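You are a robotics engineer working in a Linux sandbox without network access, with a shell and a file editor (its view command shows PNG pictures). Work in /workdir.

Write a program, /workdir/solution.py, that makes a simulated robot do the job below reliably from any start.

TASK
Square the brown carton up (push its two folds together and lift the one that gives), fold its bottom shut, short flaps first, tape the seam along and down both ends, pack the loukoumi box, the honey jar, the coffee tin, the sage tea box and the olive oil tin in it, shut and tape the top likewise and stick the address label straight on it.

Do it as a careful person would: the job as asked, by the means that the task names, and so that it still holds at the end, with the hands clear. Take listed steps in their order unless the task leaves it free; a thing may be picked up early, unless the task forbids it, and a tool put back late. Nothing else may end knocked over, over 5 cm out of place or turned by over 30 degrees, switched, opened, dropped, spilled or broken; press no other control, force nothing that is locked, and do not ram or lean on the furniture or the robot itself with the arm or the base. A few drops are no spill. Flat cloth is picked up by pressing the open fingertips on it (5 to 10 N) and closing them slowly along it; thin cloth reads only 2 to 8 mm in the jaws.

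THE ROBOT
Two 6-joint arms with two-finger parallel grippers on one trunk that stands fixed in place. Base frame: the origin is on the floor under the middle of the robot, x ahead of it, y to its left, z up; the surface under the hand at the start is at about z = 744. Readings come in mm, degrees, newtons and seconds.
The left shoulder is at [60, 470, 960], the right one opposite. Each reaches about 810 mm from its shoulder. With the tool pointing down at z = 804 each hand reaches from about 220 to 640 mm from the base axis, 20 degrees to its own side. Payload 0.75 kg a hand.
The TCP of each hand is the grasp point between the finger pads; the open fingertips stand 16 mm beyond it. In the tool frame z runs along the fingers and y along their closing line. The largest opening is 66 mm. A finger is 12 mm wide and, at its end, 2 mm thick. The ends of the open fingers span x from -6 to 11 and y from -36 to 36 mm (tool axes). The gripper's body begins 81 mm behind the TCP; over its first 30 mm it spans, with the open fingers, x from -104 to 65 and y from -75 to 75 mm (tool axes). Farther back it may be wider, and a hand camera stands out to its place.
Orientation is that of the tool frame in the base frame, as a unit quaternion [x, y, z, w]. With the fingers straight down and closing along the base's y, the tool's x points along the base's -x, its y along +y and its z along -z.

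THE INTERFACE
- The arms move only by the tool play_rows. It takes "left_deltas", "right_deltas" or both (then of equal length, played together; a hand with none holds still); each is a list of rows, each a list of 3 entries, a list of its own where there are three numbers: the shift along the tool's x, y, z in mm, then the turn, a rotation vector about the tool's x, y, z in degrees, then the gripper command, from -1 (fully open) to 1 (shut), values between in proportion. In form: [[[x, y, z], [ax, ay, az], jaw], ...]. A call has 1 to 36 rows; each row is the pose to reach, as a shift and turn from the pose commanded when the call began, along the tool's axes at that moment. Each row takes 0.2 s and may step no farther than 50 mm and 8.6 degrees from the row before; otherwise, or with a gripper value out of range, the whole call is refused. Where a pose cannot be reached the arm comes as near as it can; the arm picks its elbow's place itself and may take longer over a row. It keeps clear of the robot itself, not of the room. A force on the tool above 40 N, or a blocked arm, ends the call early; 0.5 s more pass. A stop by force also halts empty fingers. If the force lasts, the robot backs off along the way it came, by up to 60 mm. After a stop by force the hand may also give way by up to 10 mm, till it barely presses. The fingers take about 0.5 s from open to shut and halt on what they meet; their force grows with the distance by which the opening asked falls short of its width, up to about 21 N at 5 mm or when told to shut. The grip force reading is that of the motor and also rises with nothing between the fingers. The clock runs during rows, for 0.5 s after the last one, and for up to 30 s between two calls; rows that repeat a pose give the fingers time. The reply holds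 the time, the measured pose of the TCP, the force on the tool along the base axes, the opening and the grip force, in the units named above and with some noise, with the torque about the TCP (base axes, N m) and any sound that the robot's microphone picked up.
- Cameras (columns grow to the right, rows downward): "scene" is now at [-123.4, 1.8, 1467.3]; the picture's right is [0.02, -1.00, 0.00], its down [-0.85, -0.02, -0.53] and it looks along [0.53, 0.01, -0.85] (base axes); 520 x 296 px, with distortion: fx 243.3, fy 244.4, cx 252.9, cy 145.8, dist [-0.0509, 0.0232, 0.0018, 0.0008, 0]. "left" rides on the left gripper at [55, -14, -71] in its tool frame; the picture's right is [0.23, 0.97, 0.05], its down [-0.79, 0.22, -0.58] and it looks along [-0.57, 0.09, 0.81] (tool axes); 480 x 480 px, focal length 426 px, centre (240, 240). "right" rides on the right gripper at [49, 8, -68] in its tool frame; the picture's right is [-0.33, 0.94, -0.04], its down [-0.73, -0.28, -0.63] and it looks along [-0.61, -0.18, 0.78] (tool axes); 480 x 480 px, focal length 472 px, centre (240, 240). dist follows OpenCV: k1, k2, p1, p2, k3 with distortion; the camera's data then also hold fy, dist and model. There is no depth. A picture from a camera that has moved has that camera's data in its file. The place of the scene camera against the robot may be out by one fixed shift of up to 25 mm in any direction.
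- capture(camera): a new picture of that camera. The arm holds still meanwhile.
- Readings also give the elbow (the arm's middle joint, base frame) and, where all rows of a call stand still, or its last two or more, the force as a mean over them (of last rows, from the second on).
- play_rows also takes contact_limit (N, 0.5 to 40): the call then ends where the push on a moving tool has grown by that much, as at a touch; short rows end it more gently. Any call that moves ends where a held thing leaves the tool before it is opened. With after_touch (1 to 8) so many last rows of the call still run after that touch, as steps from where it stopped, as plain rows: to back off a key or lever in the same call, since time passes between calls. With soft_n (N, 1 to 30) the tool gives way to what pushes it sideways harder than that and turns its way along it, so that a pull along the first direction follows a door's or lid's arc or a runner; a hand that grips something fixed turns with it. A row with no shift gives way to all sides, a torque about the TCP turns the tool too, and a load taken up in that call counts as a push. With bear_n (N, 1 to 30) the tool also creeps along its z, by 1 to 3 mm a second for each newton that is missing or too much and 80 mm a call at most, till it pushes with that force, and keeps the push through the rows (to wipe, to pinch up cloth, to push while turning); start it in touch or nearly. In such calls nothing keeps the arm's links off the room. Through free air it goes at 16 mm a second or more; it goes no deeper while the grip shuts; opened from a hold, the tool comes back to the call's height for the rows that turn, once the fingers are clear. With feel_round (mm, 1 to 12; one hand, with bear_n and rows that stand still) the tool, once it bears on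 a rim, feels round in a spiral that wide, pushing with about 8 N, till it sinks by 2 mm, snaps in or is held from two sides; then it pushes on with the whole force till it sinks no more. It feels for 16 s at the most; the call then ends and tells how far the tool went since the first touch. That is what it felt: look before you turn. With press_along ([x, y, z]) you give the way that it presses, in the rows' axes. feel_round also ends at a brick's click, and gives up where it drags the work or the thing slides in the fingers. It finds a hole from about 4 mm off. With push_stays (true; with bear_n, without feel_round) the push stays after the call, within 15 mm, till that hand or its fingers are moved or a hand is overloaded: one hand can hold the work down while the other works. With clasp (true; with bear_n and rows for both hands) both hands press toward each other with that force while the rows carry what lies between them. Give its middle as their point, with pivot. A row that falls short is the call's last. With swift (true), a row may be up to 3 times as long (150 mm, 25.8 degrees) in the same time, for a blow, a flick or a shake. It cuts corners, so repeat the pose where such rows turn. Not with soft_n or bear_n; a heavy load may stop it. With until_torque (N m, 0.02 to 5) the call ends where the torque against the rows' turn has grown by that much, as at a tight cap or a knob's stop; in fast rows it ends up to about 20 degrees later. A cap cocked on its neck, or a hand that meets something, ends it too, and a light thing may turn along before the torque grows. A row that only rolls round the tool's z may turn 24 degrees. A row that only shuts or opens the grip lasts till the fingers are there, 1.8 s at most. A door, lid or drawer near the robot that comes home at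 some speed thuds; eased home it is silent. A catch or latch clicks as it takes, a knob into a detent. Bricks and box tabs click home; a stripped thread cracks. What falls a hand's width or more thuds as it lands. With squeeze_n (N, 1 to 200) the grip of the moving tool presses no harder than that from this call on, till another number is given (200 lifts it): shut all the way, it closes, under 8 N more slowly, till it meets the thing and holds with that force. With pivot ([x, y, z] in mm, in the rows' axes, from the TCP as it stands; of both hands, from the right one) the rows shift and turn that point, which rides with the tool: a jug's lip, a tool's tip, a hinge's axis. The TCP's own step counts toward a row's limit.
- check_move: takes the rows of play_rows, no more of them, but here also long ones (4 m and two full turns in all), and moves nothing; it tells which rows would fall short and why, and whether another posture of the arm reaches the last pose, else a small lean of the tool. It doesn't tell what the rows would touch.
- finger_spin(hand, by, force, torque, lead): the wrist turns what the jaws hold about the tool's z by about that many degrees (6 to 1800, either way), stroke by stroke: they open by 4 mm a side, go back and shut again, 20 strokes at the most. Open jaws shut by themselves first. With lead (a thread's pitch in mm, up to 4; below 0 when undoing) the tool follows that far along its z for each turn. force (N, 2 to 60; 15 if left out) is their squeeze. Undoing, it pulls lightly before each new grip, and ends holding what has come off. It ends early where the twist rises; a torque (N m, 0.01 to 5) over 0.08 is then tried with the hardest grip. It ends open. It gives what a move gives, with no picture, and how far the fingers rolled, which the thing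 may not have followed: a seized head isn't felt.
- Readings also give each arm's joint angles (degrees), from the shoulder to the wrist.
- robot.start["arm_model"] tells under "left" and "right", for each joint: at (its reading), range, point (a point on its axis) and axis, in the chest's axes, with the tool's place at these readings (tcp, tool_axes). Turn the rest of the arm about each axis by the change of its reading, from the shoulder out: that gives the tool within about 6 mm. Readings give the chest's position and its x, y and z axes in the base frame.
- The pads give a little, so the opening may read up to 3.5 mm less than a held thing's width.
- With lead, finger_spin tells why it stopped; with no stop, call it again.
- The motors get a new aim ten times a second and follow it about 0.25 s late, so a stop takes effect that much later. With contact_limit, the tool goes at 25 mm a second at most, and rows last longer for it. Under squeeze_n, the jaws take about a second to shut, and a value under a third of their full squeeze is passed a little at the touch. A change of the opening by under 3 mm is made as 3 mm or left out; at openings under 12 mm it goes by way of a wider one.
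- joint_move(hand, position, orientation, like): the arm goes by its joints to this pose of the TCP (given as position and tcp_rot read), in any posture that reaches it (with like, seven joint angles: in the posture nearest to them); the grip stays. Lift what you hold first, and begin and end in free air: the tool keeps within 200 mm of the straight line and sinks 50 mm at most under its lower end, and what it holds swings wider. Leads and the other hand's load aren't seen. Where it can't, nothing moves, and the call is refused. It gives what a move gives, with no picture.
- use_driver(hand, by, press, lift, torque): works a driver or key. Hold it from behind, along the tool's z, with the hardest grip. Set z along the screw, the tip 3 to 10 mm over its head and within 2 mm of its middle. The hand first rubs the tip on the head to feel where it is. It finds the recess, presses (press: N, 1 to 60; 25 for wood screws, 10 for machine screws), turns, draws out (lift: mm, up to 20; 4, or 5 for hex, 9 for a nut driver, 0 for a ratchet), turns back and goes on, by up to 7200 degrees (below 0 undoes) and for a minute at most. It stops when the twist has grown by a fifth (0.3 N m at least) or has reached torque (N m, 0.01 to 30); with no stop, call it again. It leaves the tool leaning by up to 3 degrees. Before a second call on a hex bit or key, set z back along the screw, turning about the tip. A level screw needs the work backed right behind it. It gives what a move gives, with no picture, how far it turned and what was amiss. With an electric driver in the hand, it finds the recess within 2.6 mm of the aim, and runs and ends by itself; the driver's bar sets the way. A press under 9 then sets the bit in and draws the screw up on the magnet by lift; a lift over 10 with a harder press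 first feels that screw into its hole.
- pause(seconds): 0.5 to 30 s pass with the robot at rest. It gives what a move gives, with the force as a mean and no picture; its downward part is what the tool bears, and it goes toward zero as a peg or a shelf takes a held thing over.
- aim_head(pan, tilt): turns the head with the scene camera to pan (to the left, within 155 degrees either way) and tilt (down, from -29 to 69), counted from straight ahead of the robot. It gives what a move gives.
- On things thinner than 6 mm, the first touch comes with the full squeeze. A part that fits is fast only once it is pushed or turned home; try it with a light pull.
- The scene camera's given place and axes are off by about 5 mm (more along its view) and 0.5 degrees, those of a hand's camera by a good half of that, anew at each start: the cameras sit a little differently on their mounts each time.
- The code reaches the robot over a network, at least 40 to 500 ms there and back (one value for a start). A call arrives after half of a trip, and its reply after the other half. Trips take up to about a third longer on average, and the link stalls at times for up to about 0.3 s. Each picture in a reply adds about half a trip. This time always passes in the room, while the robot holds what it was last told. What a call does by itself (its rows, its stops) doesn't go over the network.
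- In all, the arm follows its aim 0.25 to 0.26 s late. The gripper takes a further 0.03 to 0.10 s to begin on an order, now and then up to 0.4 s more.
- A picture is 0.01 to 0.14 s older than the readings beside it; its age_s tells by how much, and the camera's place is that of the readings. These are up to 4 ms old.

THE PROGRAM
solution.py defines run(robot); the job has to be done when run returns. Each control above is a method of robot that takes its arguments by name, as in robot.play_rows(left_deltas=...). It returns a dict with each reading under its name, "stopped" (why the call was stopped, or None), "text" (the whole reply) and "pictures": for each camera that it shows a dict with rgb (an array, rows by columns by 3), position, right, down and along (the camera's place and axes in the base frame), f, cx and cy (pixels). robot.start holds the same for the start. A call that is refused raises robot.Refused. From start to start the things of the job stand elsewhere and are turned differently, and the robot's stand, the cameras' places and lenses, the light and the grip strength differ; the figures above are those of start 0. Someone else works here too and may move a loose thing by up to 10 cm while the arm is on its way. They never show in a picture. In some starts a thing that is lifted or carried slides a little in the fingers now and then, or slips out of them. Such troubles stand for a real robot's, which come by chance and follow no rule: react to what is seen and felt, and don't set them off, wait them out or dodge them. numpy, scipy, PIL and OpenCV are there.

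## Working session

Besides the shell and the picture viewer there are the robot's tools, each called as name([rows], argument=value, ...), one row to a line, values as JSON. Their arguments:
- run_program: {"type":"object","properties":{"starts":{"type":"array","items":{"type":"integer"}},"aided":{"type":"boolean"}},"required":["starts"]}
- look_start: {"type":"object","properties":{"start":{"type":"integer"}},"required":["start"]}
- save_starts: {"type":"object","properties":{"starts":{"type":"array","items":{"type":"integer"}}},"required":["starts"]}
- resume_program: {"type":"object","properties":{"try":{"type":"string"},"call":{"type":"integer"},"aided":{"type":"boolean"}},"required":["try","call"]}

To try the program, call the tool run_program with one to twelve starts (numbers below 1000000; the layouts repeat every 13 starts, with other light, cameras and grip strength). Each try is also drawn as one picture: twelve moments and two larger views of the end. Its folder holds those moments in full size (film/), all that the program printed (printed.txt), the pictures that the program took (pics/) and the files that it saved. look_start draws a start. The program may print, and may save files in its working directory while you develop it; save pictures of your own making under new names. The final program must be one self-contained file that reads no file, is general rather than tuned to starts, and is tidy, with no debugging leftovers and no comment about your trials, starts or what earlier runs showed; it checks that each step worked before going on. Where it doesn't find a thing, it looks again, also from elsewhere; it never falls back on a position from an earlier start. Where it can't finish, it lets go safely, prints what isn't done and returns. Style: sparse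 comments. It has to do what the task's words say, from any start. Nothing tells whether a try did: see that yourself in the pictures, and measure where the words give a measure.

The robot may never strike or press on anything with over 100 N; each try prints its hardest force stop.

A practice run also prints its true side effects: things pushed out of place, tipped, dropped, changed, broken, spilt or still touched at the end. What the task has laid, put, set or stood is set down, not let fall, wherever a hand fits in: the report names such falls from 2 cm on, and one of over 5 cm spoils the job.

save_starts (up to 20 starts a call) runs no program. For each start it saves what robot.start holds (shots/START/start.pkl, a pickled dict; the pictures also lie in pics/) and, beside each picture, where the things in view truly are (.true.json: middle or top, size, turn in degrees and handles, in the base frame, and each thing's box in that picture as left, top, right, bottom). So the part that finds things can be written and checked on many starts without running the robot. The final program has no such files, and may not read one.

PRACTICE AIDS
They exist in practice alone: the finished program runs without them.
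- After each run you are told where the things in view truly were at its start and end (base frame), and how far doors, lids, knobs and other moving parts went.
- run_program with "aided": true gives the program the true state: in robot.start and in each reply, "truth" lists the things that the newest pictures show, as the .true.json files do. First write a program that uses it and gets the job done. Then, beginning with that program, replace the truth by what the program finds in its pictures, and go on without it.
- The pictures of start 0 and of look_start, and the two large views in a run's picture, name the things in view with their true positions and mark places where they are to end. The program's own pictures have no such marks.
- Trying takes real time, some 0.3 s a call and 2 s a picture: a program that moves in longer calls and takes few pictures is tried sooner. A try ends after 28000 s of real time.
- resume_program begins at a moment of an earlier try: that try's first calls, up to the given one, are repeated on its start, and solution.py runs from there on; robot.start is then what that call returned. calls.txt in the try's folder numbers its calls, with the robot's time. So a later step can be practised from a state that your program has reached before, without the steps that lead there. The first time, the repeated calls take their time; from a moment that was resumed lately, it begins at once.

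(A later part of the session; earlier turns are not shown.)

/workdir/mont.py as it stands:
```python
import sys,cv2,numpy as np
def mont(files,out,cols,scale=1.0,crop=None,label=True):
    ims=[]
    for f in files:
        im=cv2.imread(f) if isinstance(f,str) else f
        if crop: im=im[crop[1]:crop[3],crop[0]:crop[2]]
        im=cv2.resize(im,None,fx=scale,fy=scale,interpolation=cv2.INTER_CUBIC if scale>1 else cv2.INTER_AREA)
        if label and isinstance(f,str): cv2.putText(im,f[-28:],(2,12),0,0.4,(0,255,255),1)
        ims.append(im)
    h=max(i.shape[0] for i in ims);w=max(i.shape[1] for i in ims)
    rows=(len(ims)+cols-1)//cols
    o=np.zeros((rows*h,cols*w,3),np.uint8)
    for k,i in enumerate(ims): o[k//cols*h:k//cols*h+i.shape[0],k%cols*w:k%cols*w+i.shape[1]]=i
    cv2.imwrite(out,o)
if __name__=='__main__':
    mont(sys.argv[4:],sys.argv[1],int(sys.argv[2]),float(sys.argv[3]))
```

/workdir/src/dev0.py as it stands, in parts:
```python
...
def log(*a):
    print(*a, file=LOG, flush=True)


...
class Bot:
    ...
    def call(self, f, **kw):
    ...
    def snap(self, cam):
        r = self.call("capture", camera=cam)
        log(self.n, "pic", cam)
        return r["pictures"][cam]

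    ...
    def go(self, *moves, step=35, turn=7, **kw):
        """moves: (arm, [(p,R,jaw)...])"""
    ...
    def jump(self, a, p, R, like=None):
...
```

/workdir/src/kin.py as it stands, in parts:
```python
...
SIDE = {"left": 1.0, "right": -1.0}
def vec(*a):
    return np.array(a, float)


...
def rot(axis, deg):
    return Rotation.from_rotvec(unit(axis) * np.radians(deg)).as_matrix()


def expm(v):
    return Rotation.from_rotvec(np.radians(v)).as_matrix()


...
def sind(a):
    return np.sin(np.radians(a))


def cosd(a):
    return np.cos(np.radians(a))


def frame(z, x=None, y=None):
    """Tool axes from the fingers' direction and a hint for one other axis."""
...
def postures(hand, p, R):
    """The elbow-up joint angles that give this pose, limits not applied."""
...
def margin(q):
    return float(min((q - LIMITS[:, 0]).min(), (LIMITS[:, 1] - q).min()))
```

View /workdir/v/a.png

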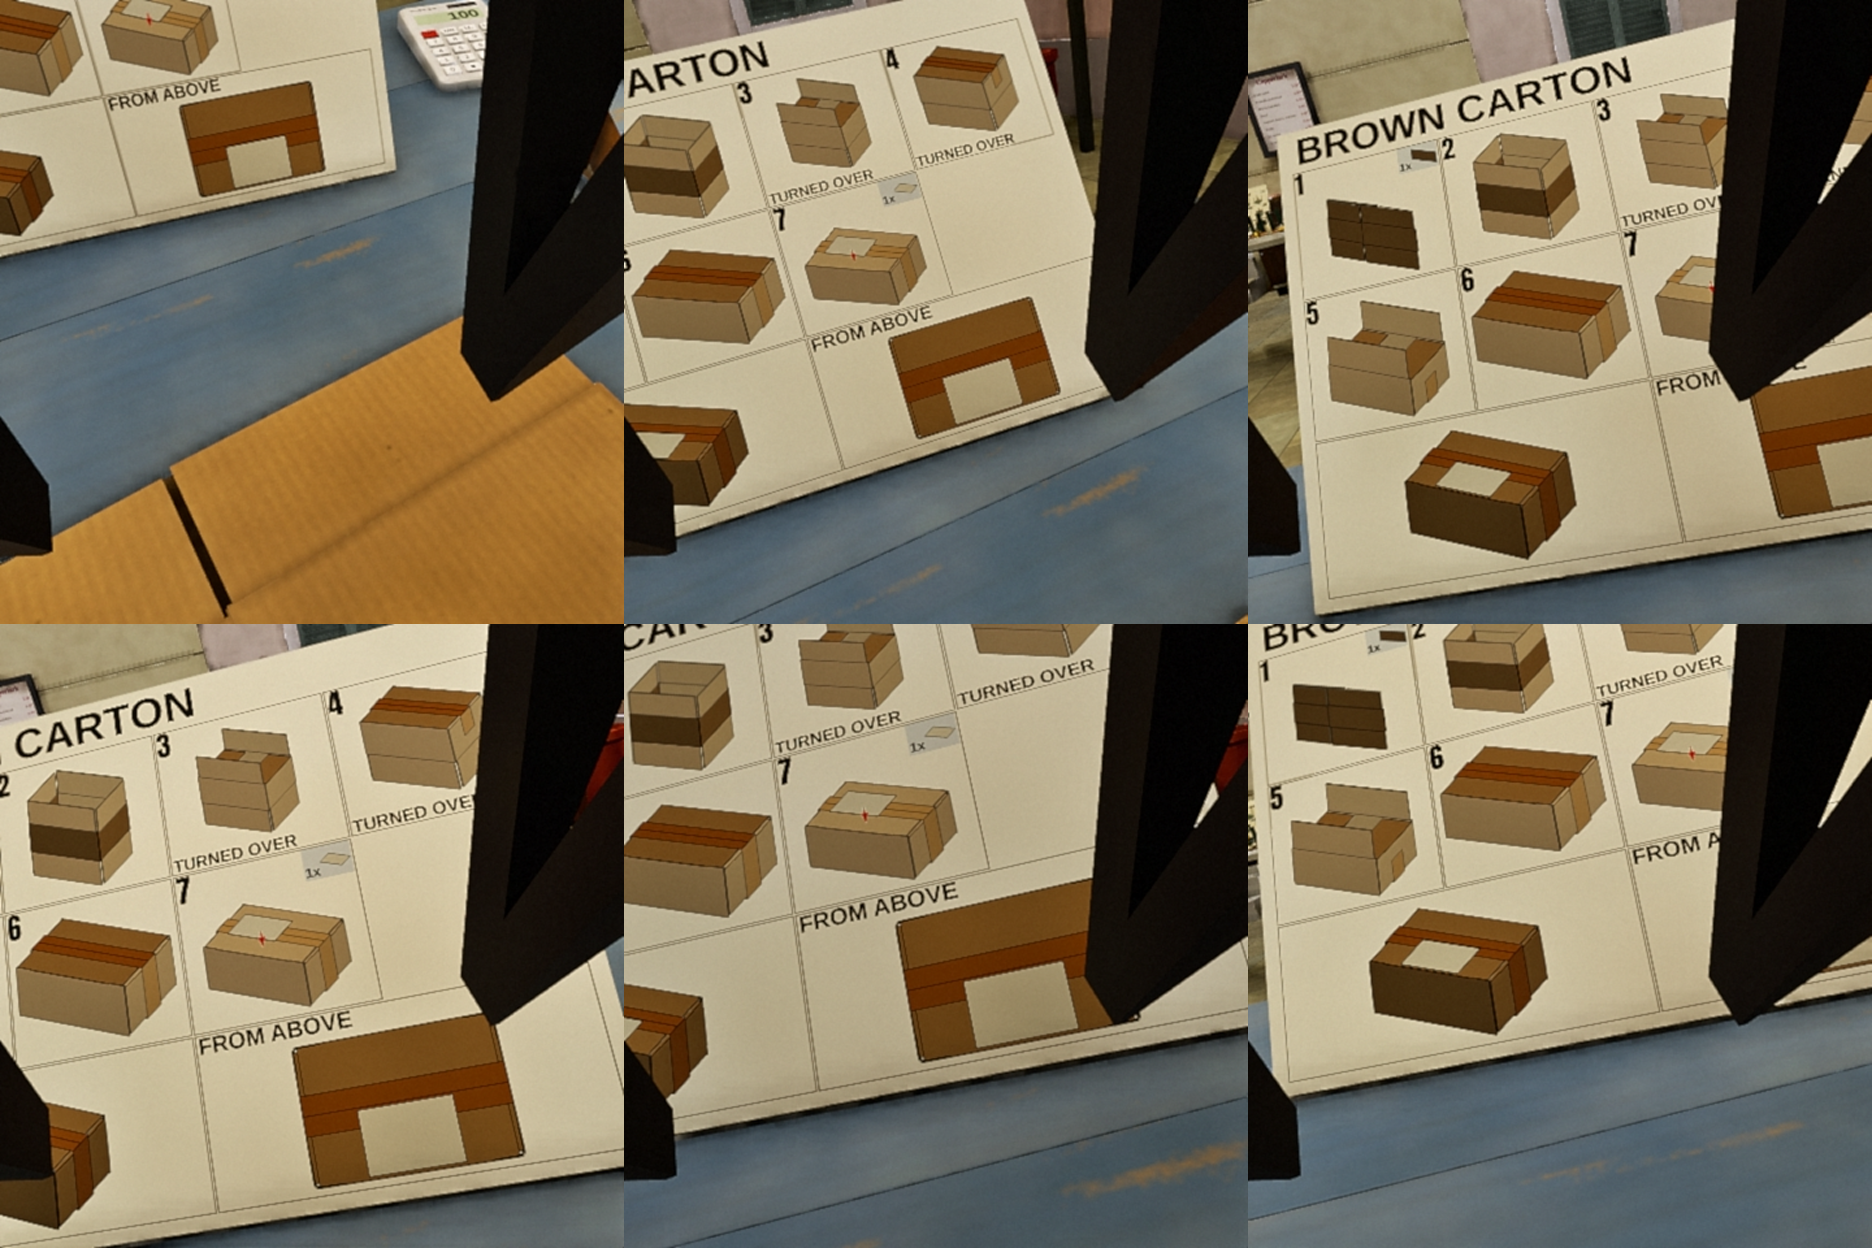

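View /workdir/v/b.png

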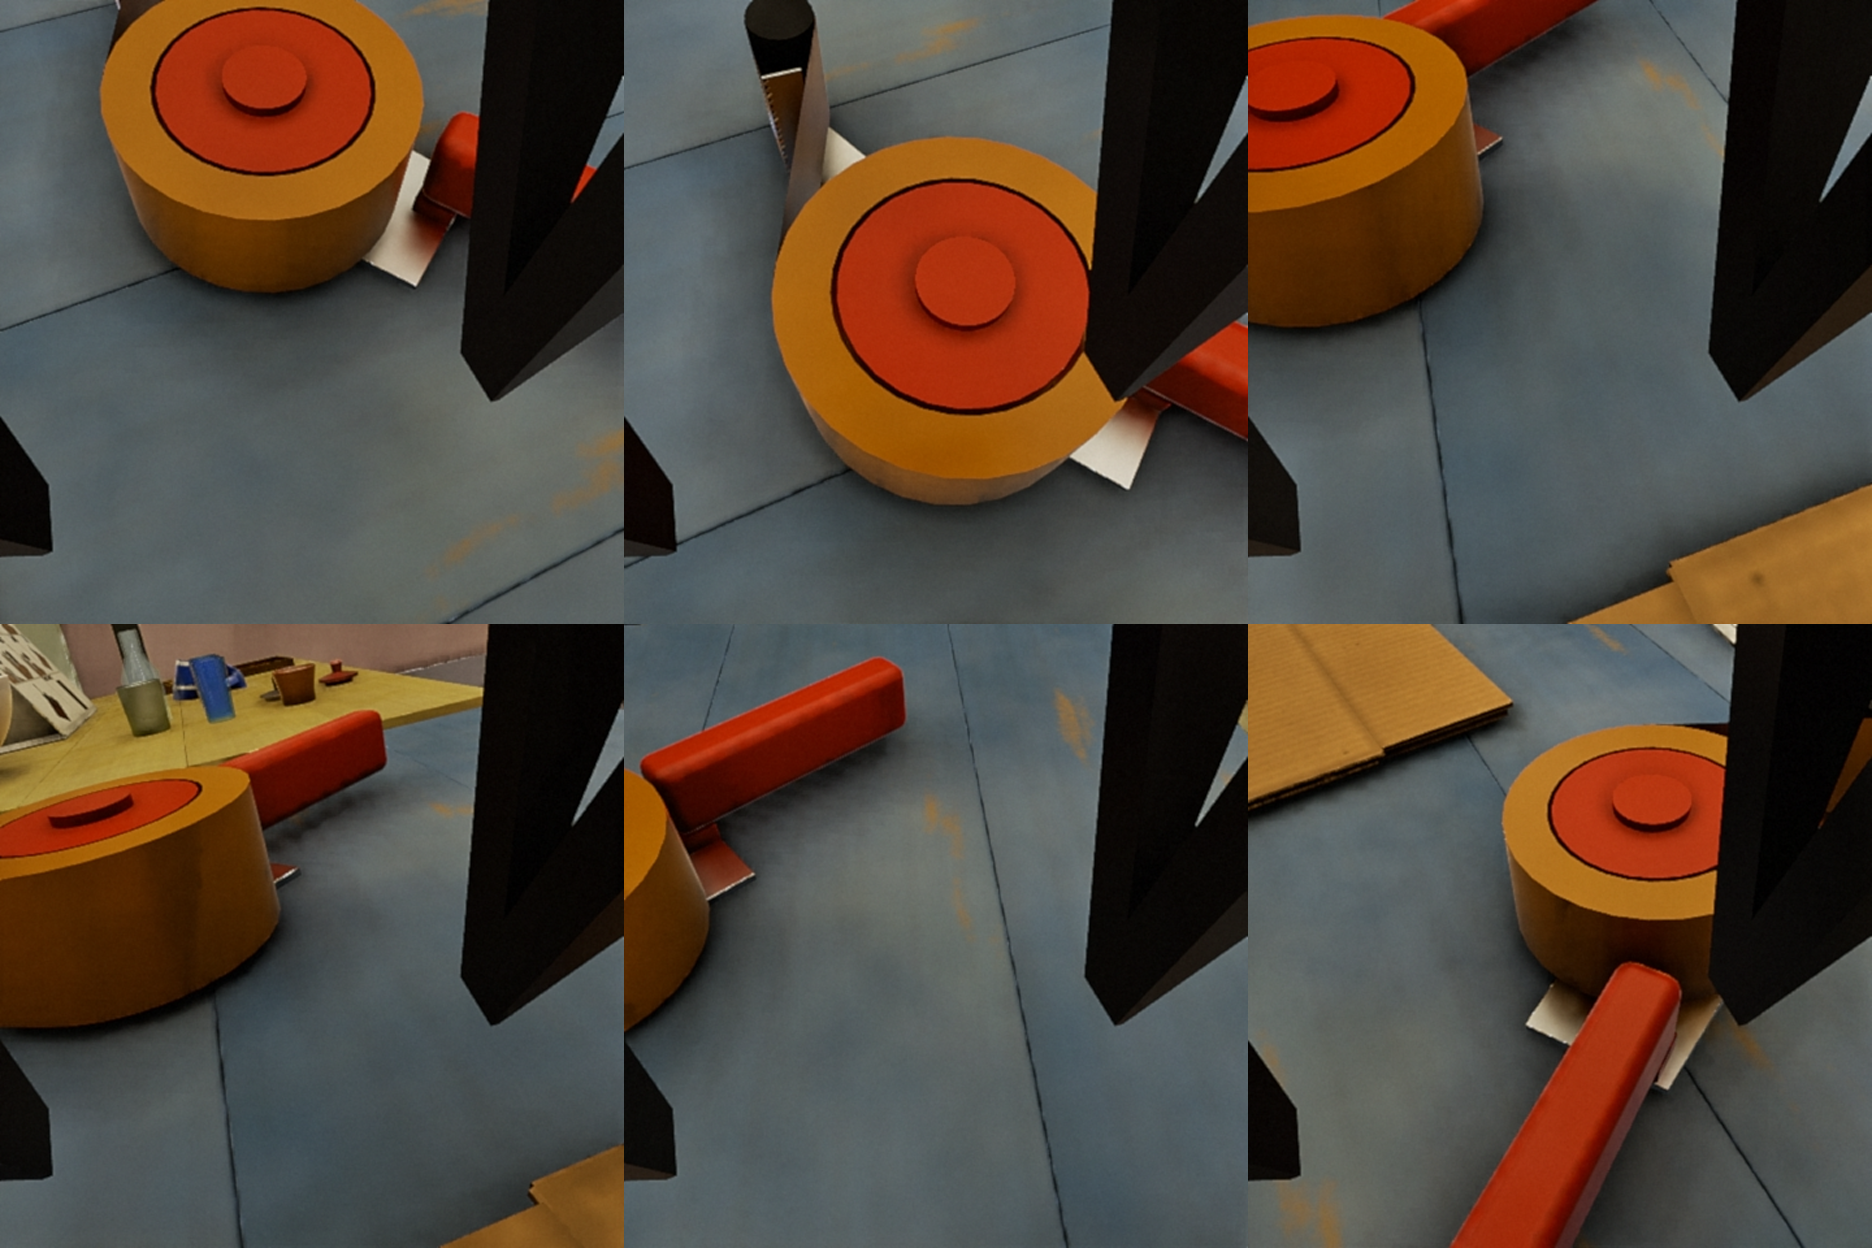

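View /workdir/v/c.png

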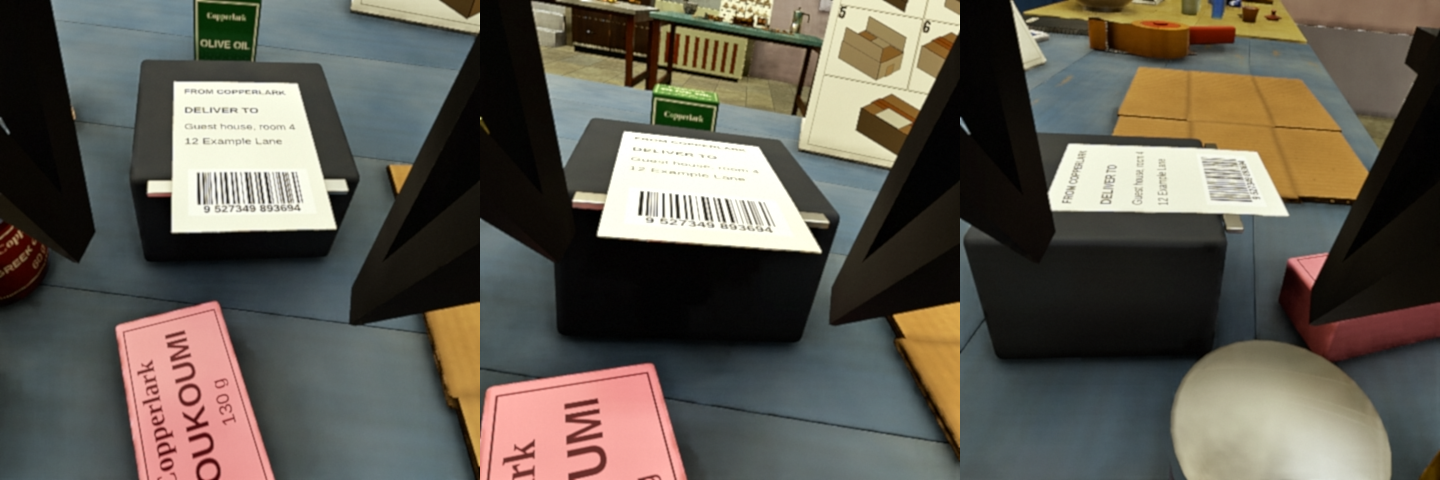

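View /workdir/runs/004_start0/film.png

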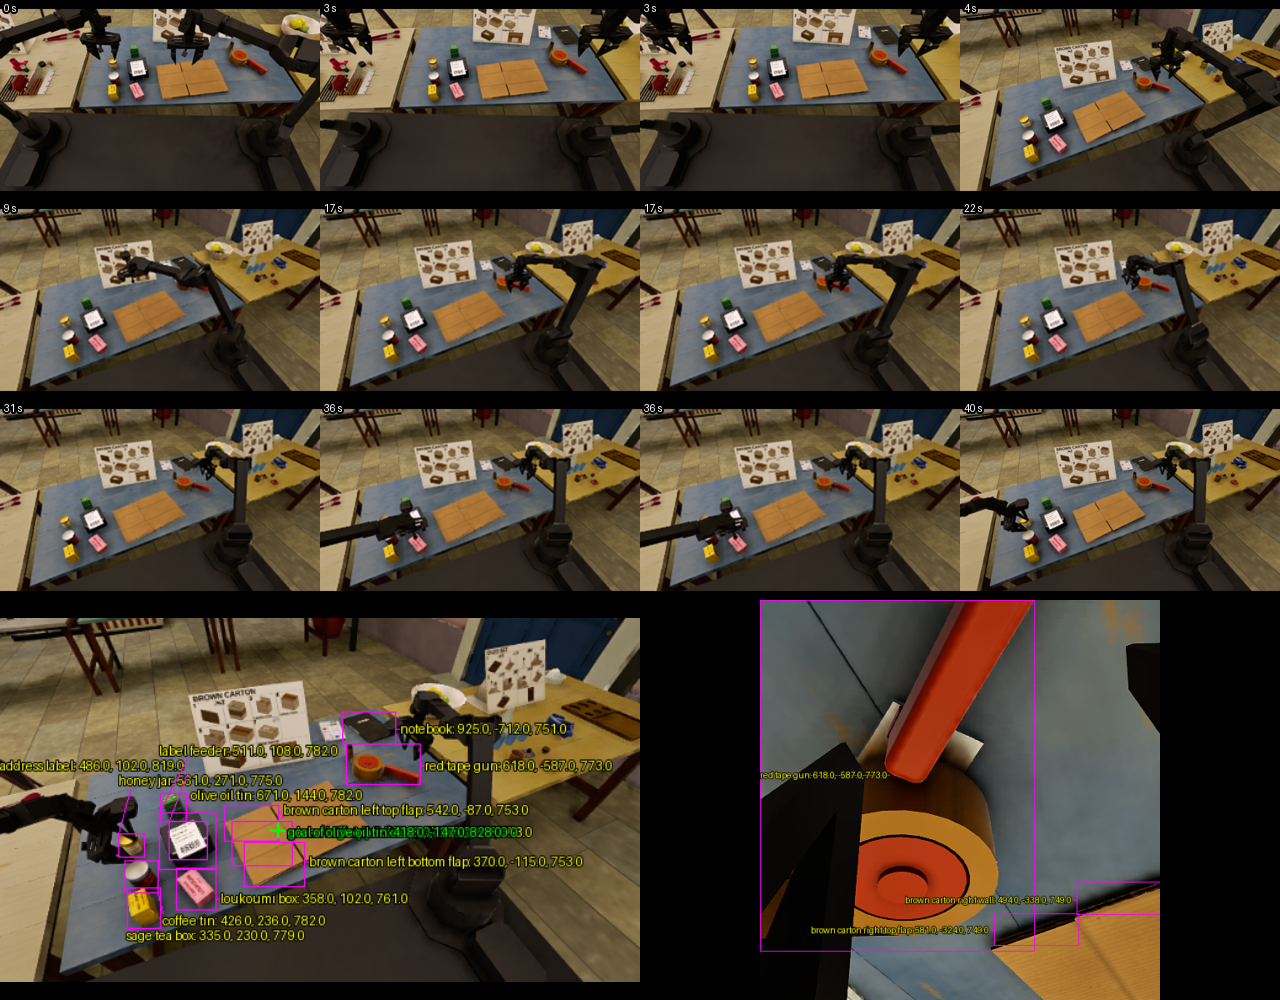

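```bash
cd /workdir; cat > e1.py <<'E'
def main(b):
    L,R=b.L,b.R
    D=frame(-Z,x=-X)
    b.go((L,[(vec(330,350,1080),D)]),(R,[(vec(450,-500,1000),D)]))
    b.call('aim_head',pan=-15,tilt=45)
    T=rot(Y,-38)@rot(Z,160)@D
    b.jump(R,vec(660,-540,990),T); b.snap('right')
    b.go((R,[(vec(720,-530,900),T)])); b.snap('right')
    b.go((R,[(vec(735,-520,840),T)])); b.snap('right')
    b.go((R,[(vec(660,-540,990),T)]))
    G=rot(Z,40)@D
    h=vec(558,-660,773)+30*vec(cosd(40),sind(40),0)
    b.jump(R,h+Z*100,G); b.snap('right')
    b.go((R,[(h+Z*40,G)]),step=15); b.snap('right')
    b.go((R,[(h+Z*3,G)]),step=10); b.snap('right')
    b.go((R,[(h+Z*3,G,1)]*3)); b.snap('right')
    b.go((R,[(h+Z*150,G)]),step=15); b.snap('right')
    G2=rot(Z,90)@D
    b.go((R,[(vec(400,-200,1000),G2)]),step=25); b.snap('right'); b.snap('scene')
    V=rot(Z,-90)@rot(Y,-52)@D
    b.go((L,[(vec(400,150,1000),V)]));b.snap('left')
    b.go((L,[(vec(400,70,1000),V)]));b.snap('left')
    b.go((R,[(vec(300,-180,1000),rot(Z,60)@D)]),step=25); b.snap('left')
    b.go((R,[(vec(260,-120,1000),rot(Z,20)@D)]),step=25); b.snap('left')
    b.go((L,[(vec(330,170,1050),V)]));b.snap('left')
    b.go((R,[(vec(480,-180,1000),rot(Z,135)@D)]),step=25); b.snap('left')
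    b.go((L,[(vec(330,50,1000),V)]));b.snap('left')
    b.go((R,[(vec(480,-130,1000),rot(Z,170)@D)]),step=25); b.snap('left')
E
cat src/kin.py src/dev0.py e1.py > solution.py
cat > sheet.py <<'E'
#!/usr/bin/env python3
"""sheet.py RUN cams(l/r/s) [from] [to] [cols] [scale] -> v/a.png"""
import sys,glob,cv2,numpy as np,os
from mont import mont
run=sorted(glob.glob('/workdir/runs/%03d_*'%int(sys.argv[1])))[0]
a=sys.argv[2:]+[None]*6
lo=int(a[1] or 1);hi=int(a[2] or 99999)
ims=[]
for f in sorted(glob.glob(run+'/pics/*.png'),key=lambda f:int(os.path.basename(f).split('_')[0])):
    n,c=os.path.basename(f)[:-4].split('_')
    if c[0] in a[0] and lo<=int(n)<=hi:
        im=cv2.imread(f)
        if c!='scene': im=im[::-1,::-1].copy()
        else:
            im=cv2.resize(im[28:268,140:380],None,fx=2,fy=2,interpolation=cv2.INTER_CUBIC)
        im=(255*(im/255.)**0.75).astype(np.uint8)
        cv2.putText(im,n+c[0],(3,22),0,0.8,(0,255,255),2); ims.append(im)
mont(ims,a[5] or '/workdir/v/a.png',int(a[3] or 4),float(a[4] or 0.8)); print(len(ims))
E
```

```text
(no output)
```

run_program(starts=[0], aided=true)

```text
start 0: the program ran to its end; ended at 43 s after 38 calls; force stops 0; side effects: parcel gun is still touched; picture: runs/005_start0/film.png
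truly, at the start (base frame, mm): loukoumi box middle [358.0, 102.0, 761.0], turned 27.0 degrees; brown carton inside top [418.0, -147.0, 828.0], turned -81.0 degrees; honey jar middle [561.0, 271.0, 775.0], turned -93.0 degrees; coffee tin middle [426.0, 236.0, 782.0], turned 5.0 degrees; sage tea box middle [335.0, 230.0, 779.0], turned -167.0 degrees; olive oil tin middle [671.0, 144.0, 782.0], turned -80.0 degrees; address label middle [486.0, 102.0, 819.0], turned -76.0 degrees; brown carton left bottom flap middle [370.0, -115.0, 753.0], turned to 0.0 degrees (shut 90.0, open 0.0); brown carton front bottom flap middle [372.0, -155.0, 746.0], turned to 0.0 degrees (shut 90.0, open 0.0); label feeder middle [511.0, 108.0, 782.0], turned -76.0 degrees; brown carton left wall middle [456.0, -101.0, 753.0], turned to 2.0 degrees (shut 90.0, open 0.0); brown carton back bottom flap middle [398.0, -313.0, 756.0], turned to 0.0 degrees (shut 90.0, open 0.0); brown carton left top flap middle [542.0, -87.0, 753.0], turned to 0.0 degrees (shut 90.0, open 0.0); brown carton back wall middle [488.0, -298.0, 756.0], turned to 178.0 degrees (shut 90.0, open 0.0); brown carton front top flap middle [552.0, -126.0, 746.0], turned to 0.0 degrees (shut 90.0, open 0.0); brown carton back top flap middle [578.0, -284.0, 756.0], turned to 0.0 degrees (shut 90.0, open 0.0)
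truly, at the end (base frame, mm): loukoumi box middle [358.0, 102.0, 761.0], turned 27.0 degrees; brown carton inside top [370.0, -137.0, 828.0], turned -67.0 degrees; honey jar middle [561.0, 271.0, 775.0], turned -93.0 degrees; coffee tin middle [426.0, 236.0, 782.0], turned 5.0 degrees; sage tea box middle [335.0, 230.0, 779.0], turned -167.0 degrees; olive oil tin middle [671.0, 144.0, 782.0], turned -80.0 degrees; address label middle [486.0, 102.0, 819.0], turned -76.0 degrees; red tape gun middle [433.0, -137.0, 927.0], turned 162.0 degrees; brown carton front top flap middle [495.0, -83.0, 746.0], turned to -0.0 degrees (shut 90.0, open 0.0); brown carton left top flap middle [475.0, -48.0, 753.0], turned to 0.0 degrees (shut 90.0, open 0.0); brown carton left wall middle [395.0, -82.0, 753.0], turned to 2.0 degrees (shut 90.0, open 0.0); brown carton back top flap middle [557.0, -230.0, 755.0], turned to 0.4 degrees (shut 90.0, open 0.0); brown carton back wall middle [473.0, -266.0, 756.0], turned to 178.0 degrees (shut 90.0, open 0.0); brown carton front bottom flap middle [327.0, -155.0, 746.0], turned to -0.0 degrees (shut 90.0, open 0.0); brown carton left bottom flap middle [314.0, -117.0, 753.0], turned to 0.0 degrees (shut 90.0, open 0.0); label feeder middle [511.0, 108.0, 782.0], turned -76.0 degrees
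truly, parts that move: brown carton left bottom flap turns from 90 (shut) to 0 (open) degrees: 0 at the start, 0 to 0 on the way, 0 at the end; brown carton front bottom flap turns from 90 (shut) to 0 (open) degrees: 0 at the start, 0 to 0 on the way, -0 at the end; brown carton left wall turns from 90 (shut) to 0 (open) degrees: 2 at the start, 2 to 2 on the way, 2 at the end; brown carton back bottom flap turns from 90 (shut) to 0 (open) degrees: 0 at the start, 0 to 0 on the way, 0 at the end; brown carton left top flap turns from 90 (shut) to 0 (open) degrees: 0 at the start, 0 to 0 on the way, 0 at the end; brown carton back wall turns from 90 (shut) to 0 (open) degrees: 178 at the start, 178 to 178 on the way, 178 at the end; brown carton front top flap turns from 90 (shut) to 0 (open) degrees: 0 at the start, 0 to 0 on the way, -0 at the end; brown carton back top flap turns from 90 (shut) to 0 (open) degrees: 0 at the start, 0 to 0.4 on the way, 0.4 at the end
```

```bash
cd /workdir; grep -v pic runs/005_start0/log.txt | cut -c1-170 | sed -n 3,14p; python3 sheet.py 5 r 1 999 3 1.0; python3 sheet.py 5 l 1 999 4 1.0 v/b.png
```

```text
3 r p [ 655.7 -538.1  978.2] err [ -4.3   1.9 -11.8] [ 0.3  1.5 -0.2] q [  -8.1   26.8   75.2    7.3   42.1 -171.7] F [-11.7   2.2  -0.9] w 66.1 0.1
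5 r p [ 714.2 -529.6  888. ] err [ -5.8   0.4 -12. ] [0.  1.7 0.2] q [  -6.4   44.1   62.4    6.5   37.6 -170.5] F [-12.8   2.1  -0.3] w 66.1 0.1
7 r p [ 729.3 -519.5  827.8] err [ -5.7   0.5 -12.2] [0.  1.8 0.3] q [  -5.2   52.2   58.9    6.    32.9 -169.5] F [-14.6   1.7   1.8] w 66.1 0.1
9 r p [ 660.1 -541.9  970.4] err [  0.1  -1.9 -19.6] [0.1 1.9 0.2] q [  -8.5   28.3   74.1    7.6   42.  -172.7] F [15.1 -1.8 -0.9] w 66.1 0.0
10 r p [ 578.3 -638.7  864.4] err [-2.7  2.  -8.6] [0.3 0.9 0.2] q [-18.   45.3  57.2  -0.1  78.5 -58.2] F [-9.4  3.2  0.2] w 66.1 0.0
12 r p [ 579.5 -639.3  809.5] err [-1.5  1.4 -3.5] [0.1 0.5 0.2] q [-18.   49.2  60.7  -0.1  70.6 -58.2] F [ 2.5 -1.6  3.6] w 66.1 0.1
14 r p [ 578.  -638.6  771. ] err [-3.   2.1 -5. ] [ 0.2  0.7 -0. ] q [-18.   52.5  61.9  -0.1  66.3 -58.1] F [-1.2  0.8  3.2] w 66.1 0.0
16 r p [ 577.3 -639.1  769.4] err [-3.7  1.6 -6.6] [0.2 0.8 0.1] q [-18.1  52.7  62.   -0.1  66.2 -58.2] F [-1.3  0.   4.2] w 21.7 21.3
18 r p [ 574.5 -637.9  891.1] err [ -6.5   2.8 -31.9] [1.  3.3 0.2] q [-18.1  45.4  51.8  -0.1  86.3 -58.3] F [ 3.  -0.5 -8.7] w 22.0 20.9
20 r p [ 395.7 -201.9  989.4] err [ -4.3  -1.9 -10.6] [-1.   1.1  0.1] q [ 38.7  15.6  82.8  -0.2  83.1 -51.4] F [-9.1 -6.8 -7.9] w 22.8 21.1
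23 l p [398.1 152.3 998.9] err [-1.9  2.3 -1.1] [0.4 0.  0.4] q [ 25.5   8.1 106.6  59.2  55.2 -95.8] F [-9.9  4.7 -1.1] w 66.1 0.1
25 l p [ 397.3   72.7 1000.8] err [-2.7  2.7  0.8] [ 0.1  0.1 -0. ] q [ 35.4  15.   96.5  57.5  49.6 -86.6] F [-8.6  6.2 -0.1] w 66.1 0.1
9
8
```

View /workdir/v/a.png

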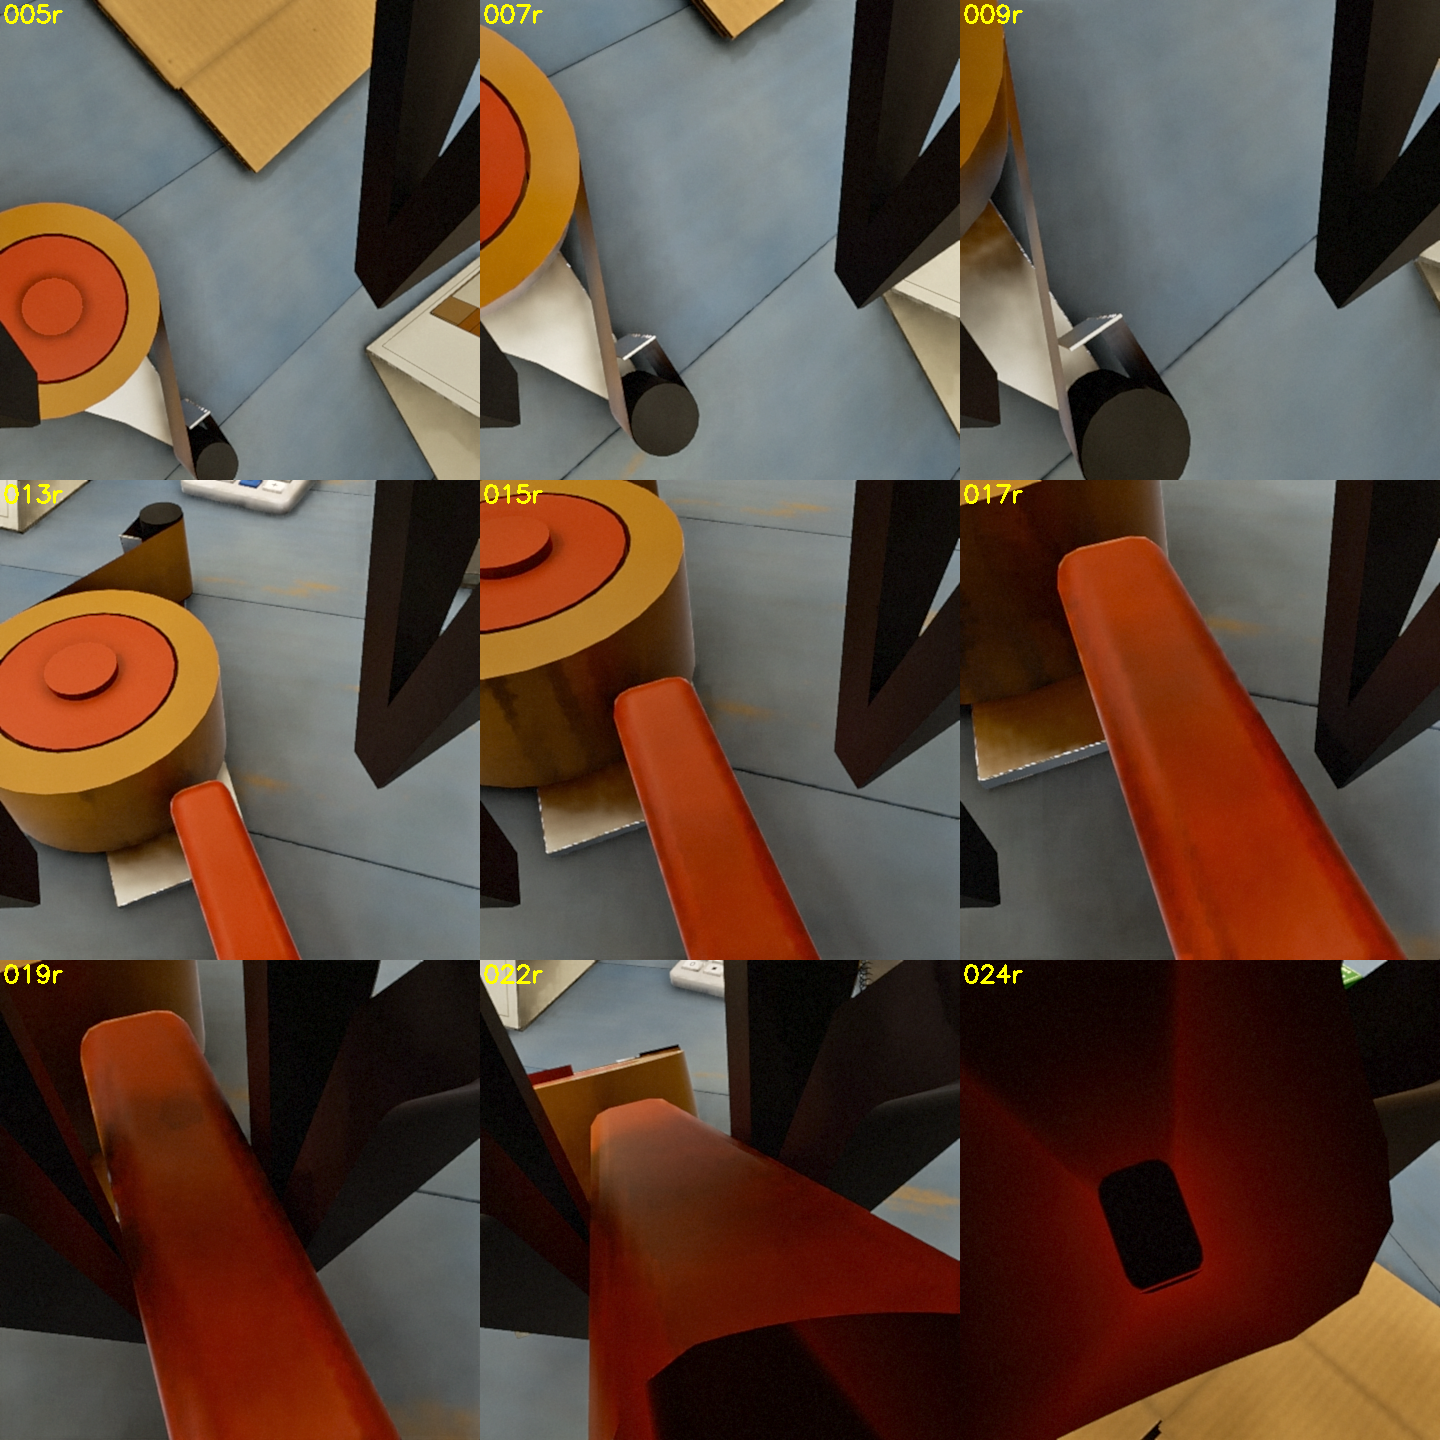

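View /workdir/v/b.png

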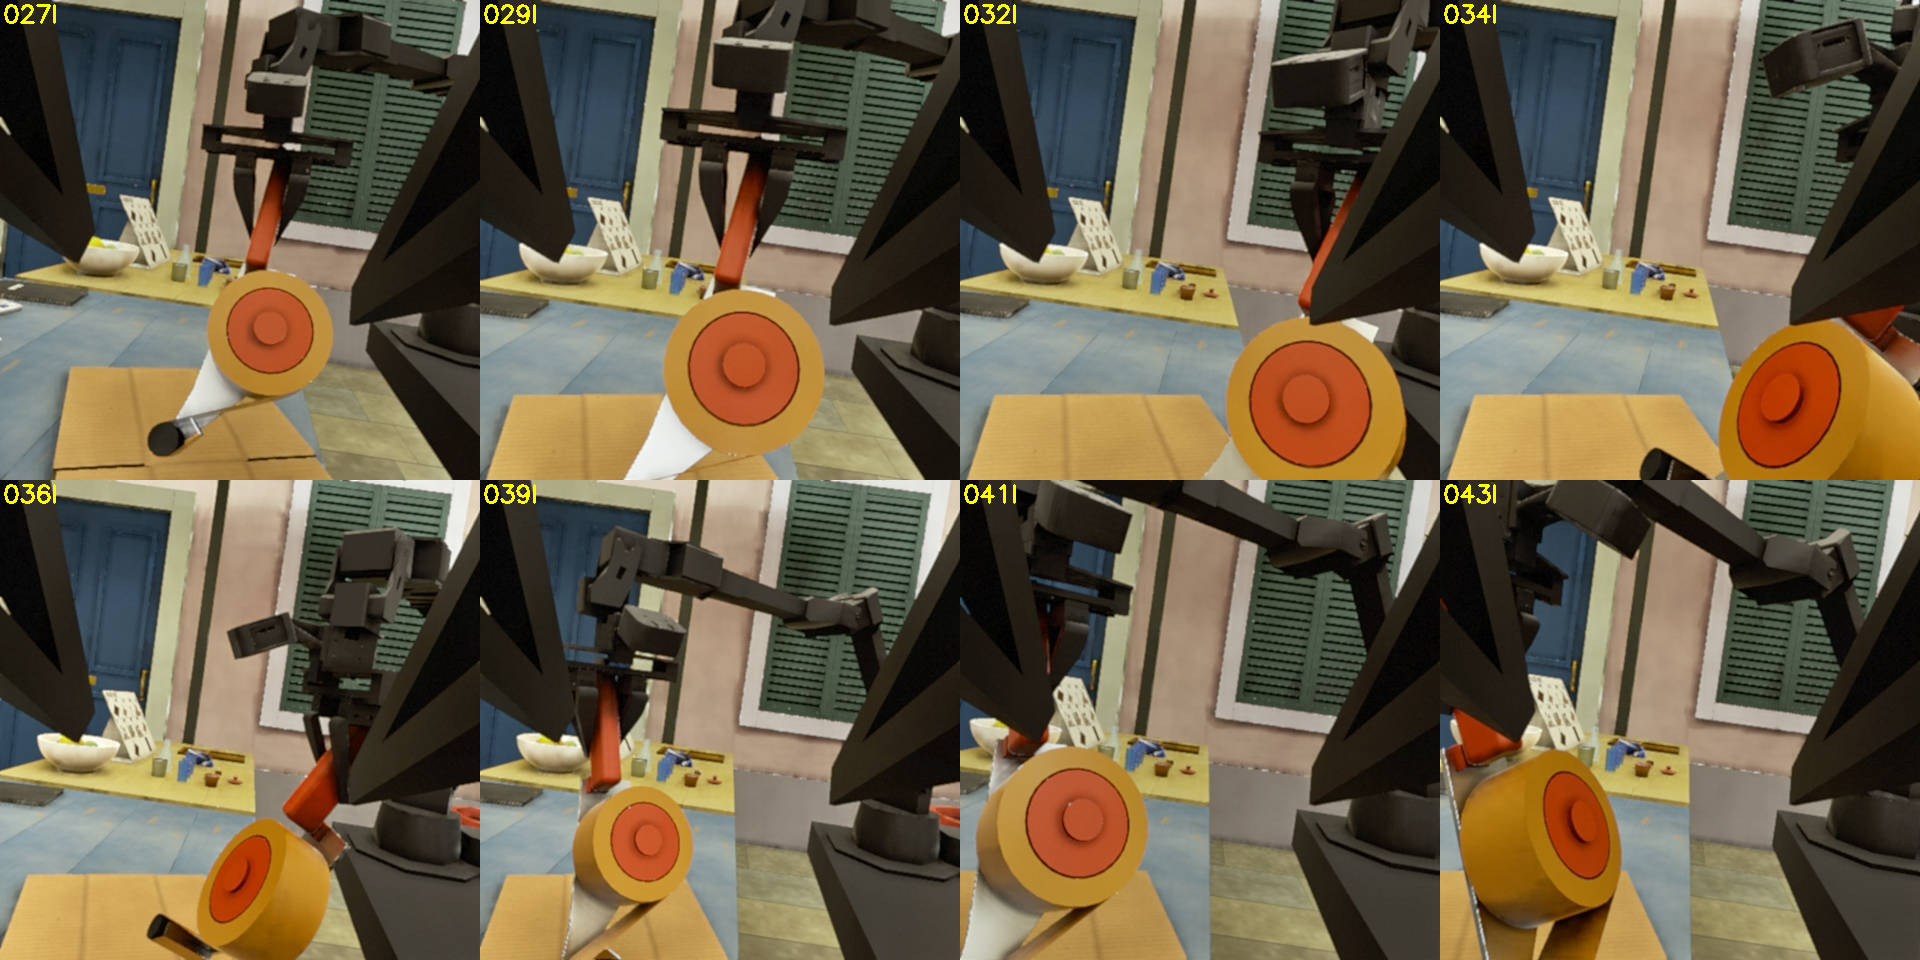

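```bash
cd /workdir; cat > t.py <<'E'
import pickle,sys,json
sys.path.insert(0,'src')
from kin import *
np.set_printoptions(precision=1,suppress=True,linewidth=150)
def pts(t):
    c=vec(*t['centre']); s=vec(*t['size'])/2
    if t['name'] in('honey jar','coffee tin'):
        a=np.arange(0,360,10); P=np.array([[s[0]*cosd(x),s[0]*sind(x),z*s[2]] for x in a for z in(-1,1)])
    else: P=np.array([[x,y,z] for x in(-1,1) for y in(-1,1) for z in(-1,1)])*s
    return c+P@rot(Z,t['yaw']).T
def proj(c,P,x,piv):
    R=expm(x[3:])@np.column_stack([c['right'],c['down'],c['along']]); p=piv+expm(x[3:])@(c['position']-piv)+x[:3]
    q=(P-p)@R; u=q[:,:2]/q[:,2:]
    if 'dist' in c:
        k1,k2,p1,p2,_=c['dist']; r=(u**2).sum(1); a,b=u.T
        u=np.column_stack([a*(1+k1*r+k2*r*r)+2*p1*a*b+p2*(r+2*a*a),b*(1+k1*r+k2*r*r)+p1*(r+2*b*b)+2*p2*a*b])
    return u*[c['f'],c.get('fy',c['f'])]+[c['cx'],c['cy']]
for cam in['left','scene']:
  for s in range(13):
    d=pickle.load(open(f'shots/{s}/start.pkl','rb')); c=d['pictures'][cam]; H,W=c['rgb'].shape[:2]
    T=[t for t in json.load(open(f'shots/{s}/pics/000_{cam}.true.json'))['things'] if t['name'] in('loukoumi box','coffee tin','sage tea box','olive oil tin','address label') and 'box' in t]
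    if len(T)<3: continue
    piv=vec(*d['left_position']) if cam=='left' else c['position']
    def f(x):
        r=[]
        for t in T:
            u=proj(c,pts(t),x,piv); b=np.r_[u.min(0),u.max(0)]; o=np.array(t['box'])
            if (o>0).all() and (o<[W-1,H-1,W-1,H-1]).all(): r+=list(b-o)
        return np.r_[r,x[:3]/30,x[3:]/(10 if cam=='left' else .3)]
    o=least_squares(f,np.zeros(6),loss='soft_l1'); C=np.sqrt(np.diag(np.linalg.inv(o.jac.T@o.jac)))
    print(cam,s,len(o.fun)-6,o.x,'+-',C,'rms',np.std(o.fun).round(1),'raw',np.abs(f(np.zeros(6))).max().round())
E
python3 t.py
```

```text
left 0 12 [ 0.1 -4.4  5.  -0.8 -1.3 -3.9] +- [1.7 2.6 2.1 0.6 0.4 0.2] rms 0.7 raw 34.0
left 1 20 [ 4.9  3.7  1.6 -1.1  2.5  3.2] +- [2.4 3.3 1.3 0.6 0.4 0.2] rms 0.8 raw 22.0
left 4 8 [ 6.3 -1.6  1.   1.4 -0.5  3.1] +- [1.9 3.9 3.1 1.1 0.5 0.3] rms 0.3 raw 17.0
left 5 20 [-7.4 -5.5  7.5 -2.6  3.5  2. ] +- [2.6 4.  2.5 0.7 0.5 0.3] rms 4.0 raw 44.0
left 6 12 [ 1.5  2.8  2.3 -3.3  3.3  2.4] +- [5.7 5.2 2.5 0.8 0.9 0.5] rms 0.7 raw 38.0
left 7 8 [-34.   46.   13.8  -4.3  -3.5  -8.3] +- [21.6 12.7  7.5  1.4  3.6  2.8] rms 3.0 raw 40.0
left 9 20 [ 4.9 -5.1  2.  -1.4 -0.8 -4.1] +- [2.7 4.1 1.7 0.7 0.5 0.2] rms 0.7 raw 34.0
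left 10 16 [ 3.9 -3.6 -1.4  2.8 -0.8 -0.7] +- [1.2 2.6 1.2 0.5 0.3 0.2] rms 0.7 raw 16.0
left 11 8 [  4.8 -10.1  -3.6   4.2  -1.4  -0.8] +- [ 3.9 14.   4.8  2.2  0.9  1.3] rms 0.5 raw 20.0
left 12 4 [ -4.   -0.8   4.1 -13.5   2.7  -4.7] +- [29.5 29.1 29.5  7.7  8.8 11.1] rms 37.9 raw 128.0
scene 0 20 [ -8.1 -19.1  10.6  -0.    0.1   0. ] +- [6.2 5.1 7.8 0.3 0.3 0.3] rms 0.4 raw 5.0
scene 1 20 [-12.4   6.8  11.5  -0.    0.    0.1] +- [5.7 5.3 7.3 0.3 0.3 0.3] rms 0.5 raw 5.0
scene 2 20 [ -4.1 -16.8   8.8  -0.   -0.   -0. ] +- [7.9 5.3 9.  0.3 0.3 0.3] rms 0.5 raw 5.0
scene 3 20 [ -6.5 -14.6  17.8  -0.   -0.   -0. ] +- [6.5 5.  8.1 0.3 0.3 0.3] rms 0.4 raw 4.0
scene 4 20 [ -2.6 -21.6  -3.2  -0.    0.    0. ] +- [6.8 5.2 8.4 0.3 0.3 0.3] rms 0.4 raw 6.0
scene 5 20 [-14.1   7.1  11.    0.    0.    0. ] +- [ 8.6  5.6 10.5  0.3  0.3  0.3] rms 0.4 raw 3.0
scene 6 20 [-26.1  11.5   3.4  -0.    0.    0. ] +- [6.1 5.5 7.7 0.3 0.3 0.3] rms 0.5 raw 6.0
scene 7 20 [ 23.  -10.5   1.2  -0.1   0.    0. ] +- [5.6 5.2 6.2 0.3 0.3 0.3] rms 0.5 raw 7.0
scene 8 20 [-3.7  6.9  6.1 -0.   0.  -0. ] +- [6.9 4.9 8.7 0.3 0.3 0.3] rms 0.4 raw 3.0
scene 9 20 [19.  13.2  8.6 -0.  -0.  -0. ] +- [7.1 5.2 9.2 0.3 0.3 0.3] rms 0.4 raw 5.0
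scene 10 20 [-19.    1.3   7.5   0.    0.   -0.1] +- [6.6 5.4 8.5 0.3 0.3 0.3] rms 0.6 raw 4.0
scene 11 20 [ -6.9 -13.1   7.7  -0.    0.   -0. ] +- [7.4 5.3 8.4 0.3 0.3 0.3] rms 0.4 raw 3.0
scene 12 20 [-6.7  8.8  9.9 -0.  -0.   0.1] +- [6.3 5.5 8.  0.3 0.3 0.3] rms 0.4 raw 4.0
```

```bash
cd /workdir; cat > e1.py <<'E'
def main(b):
    L,R=b.L,b.R
    D=frame(-Z,x=-X)
    b.go((L,[(vec(250,600,1080),D)]),(R,[(vec(250,-600,1080),D)]))
    b.call('aim_head',pan=0,tilt=45); b.snap('scene')
    rng=np.random.default_rng(1)
    for a in (L,R):
        s=SIDE[a.name]
        c=b.robot.start['pictures'][a.name]
        R0=Rotation.from_quat(b.robot.start[a.name+'_tcp_rot']).as_matrix()
        C=R0.T@np.column_stack([c['right'],c['down'],c['along']])
        P=[]
        while len(P)<34:
            p=vec(rng.uniform(280,560),s*rng.uniform(-100,400),rng.uniform(930,1080))
            t=vec(rng.uniform(500,900),rng.uniform(-200,150),rng.uniform(760,860))
            Rt=frame(t-p+70*Z*-1,y=Z)@rot(Z,rng.uniform(-130,130))@C.T
            Rt=Rotation.from_matrix(Rt).as_matrix()
            qs=[q for q in postures(a.name,p,Rt) if margin(q)>8 and q[2]>25 and abs(q[3])<100]
            if qs and Rt[2,2]<-0.2: P.append((qs[0],p,Rt))
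        q=a.q
        while P:
            k=np.argmin([abs(x[0]-q).max() for x in P]); q,p,Rt=P.pop(k)
            try: b.jump(a,p,Rt,q)
            except b.robot.Refused as e: log('refused',e); continue
            log('   dq',a.q-q)
            b.snap(a.name)
        b.jump(a,vec(250,600*s,1080),D,postures(a.name,vec(250,600*s,1080),D)[0])
E
cat src/kin.py src/dev0.py e1.py > solution.py
```

```text
(no output)
```

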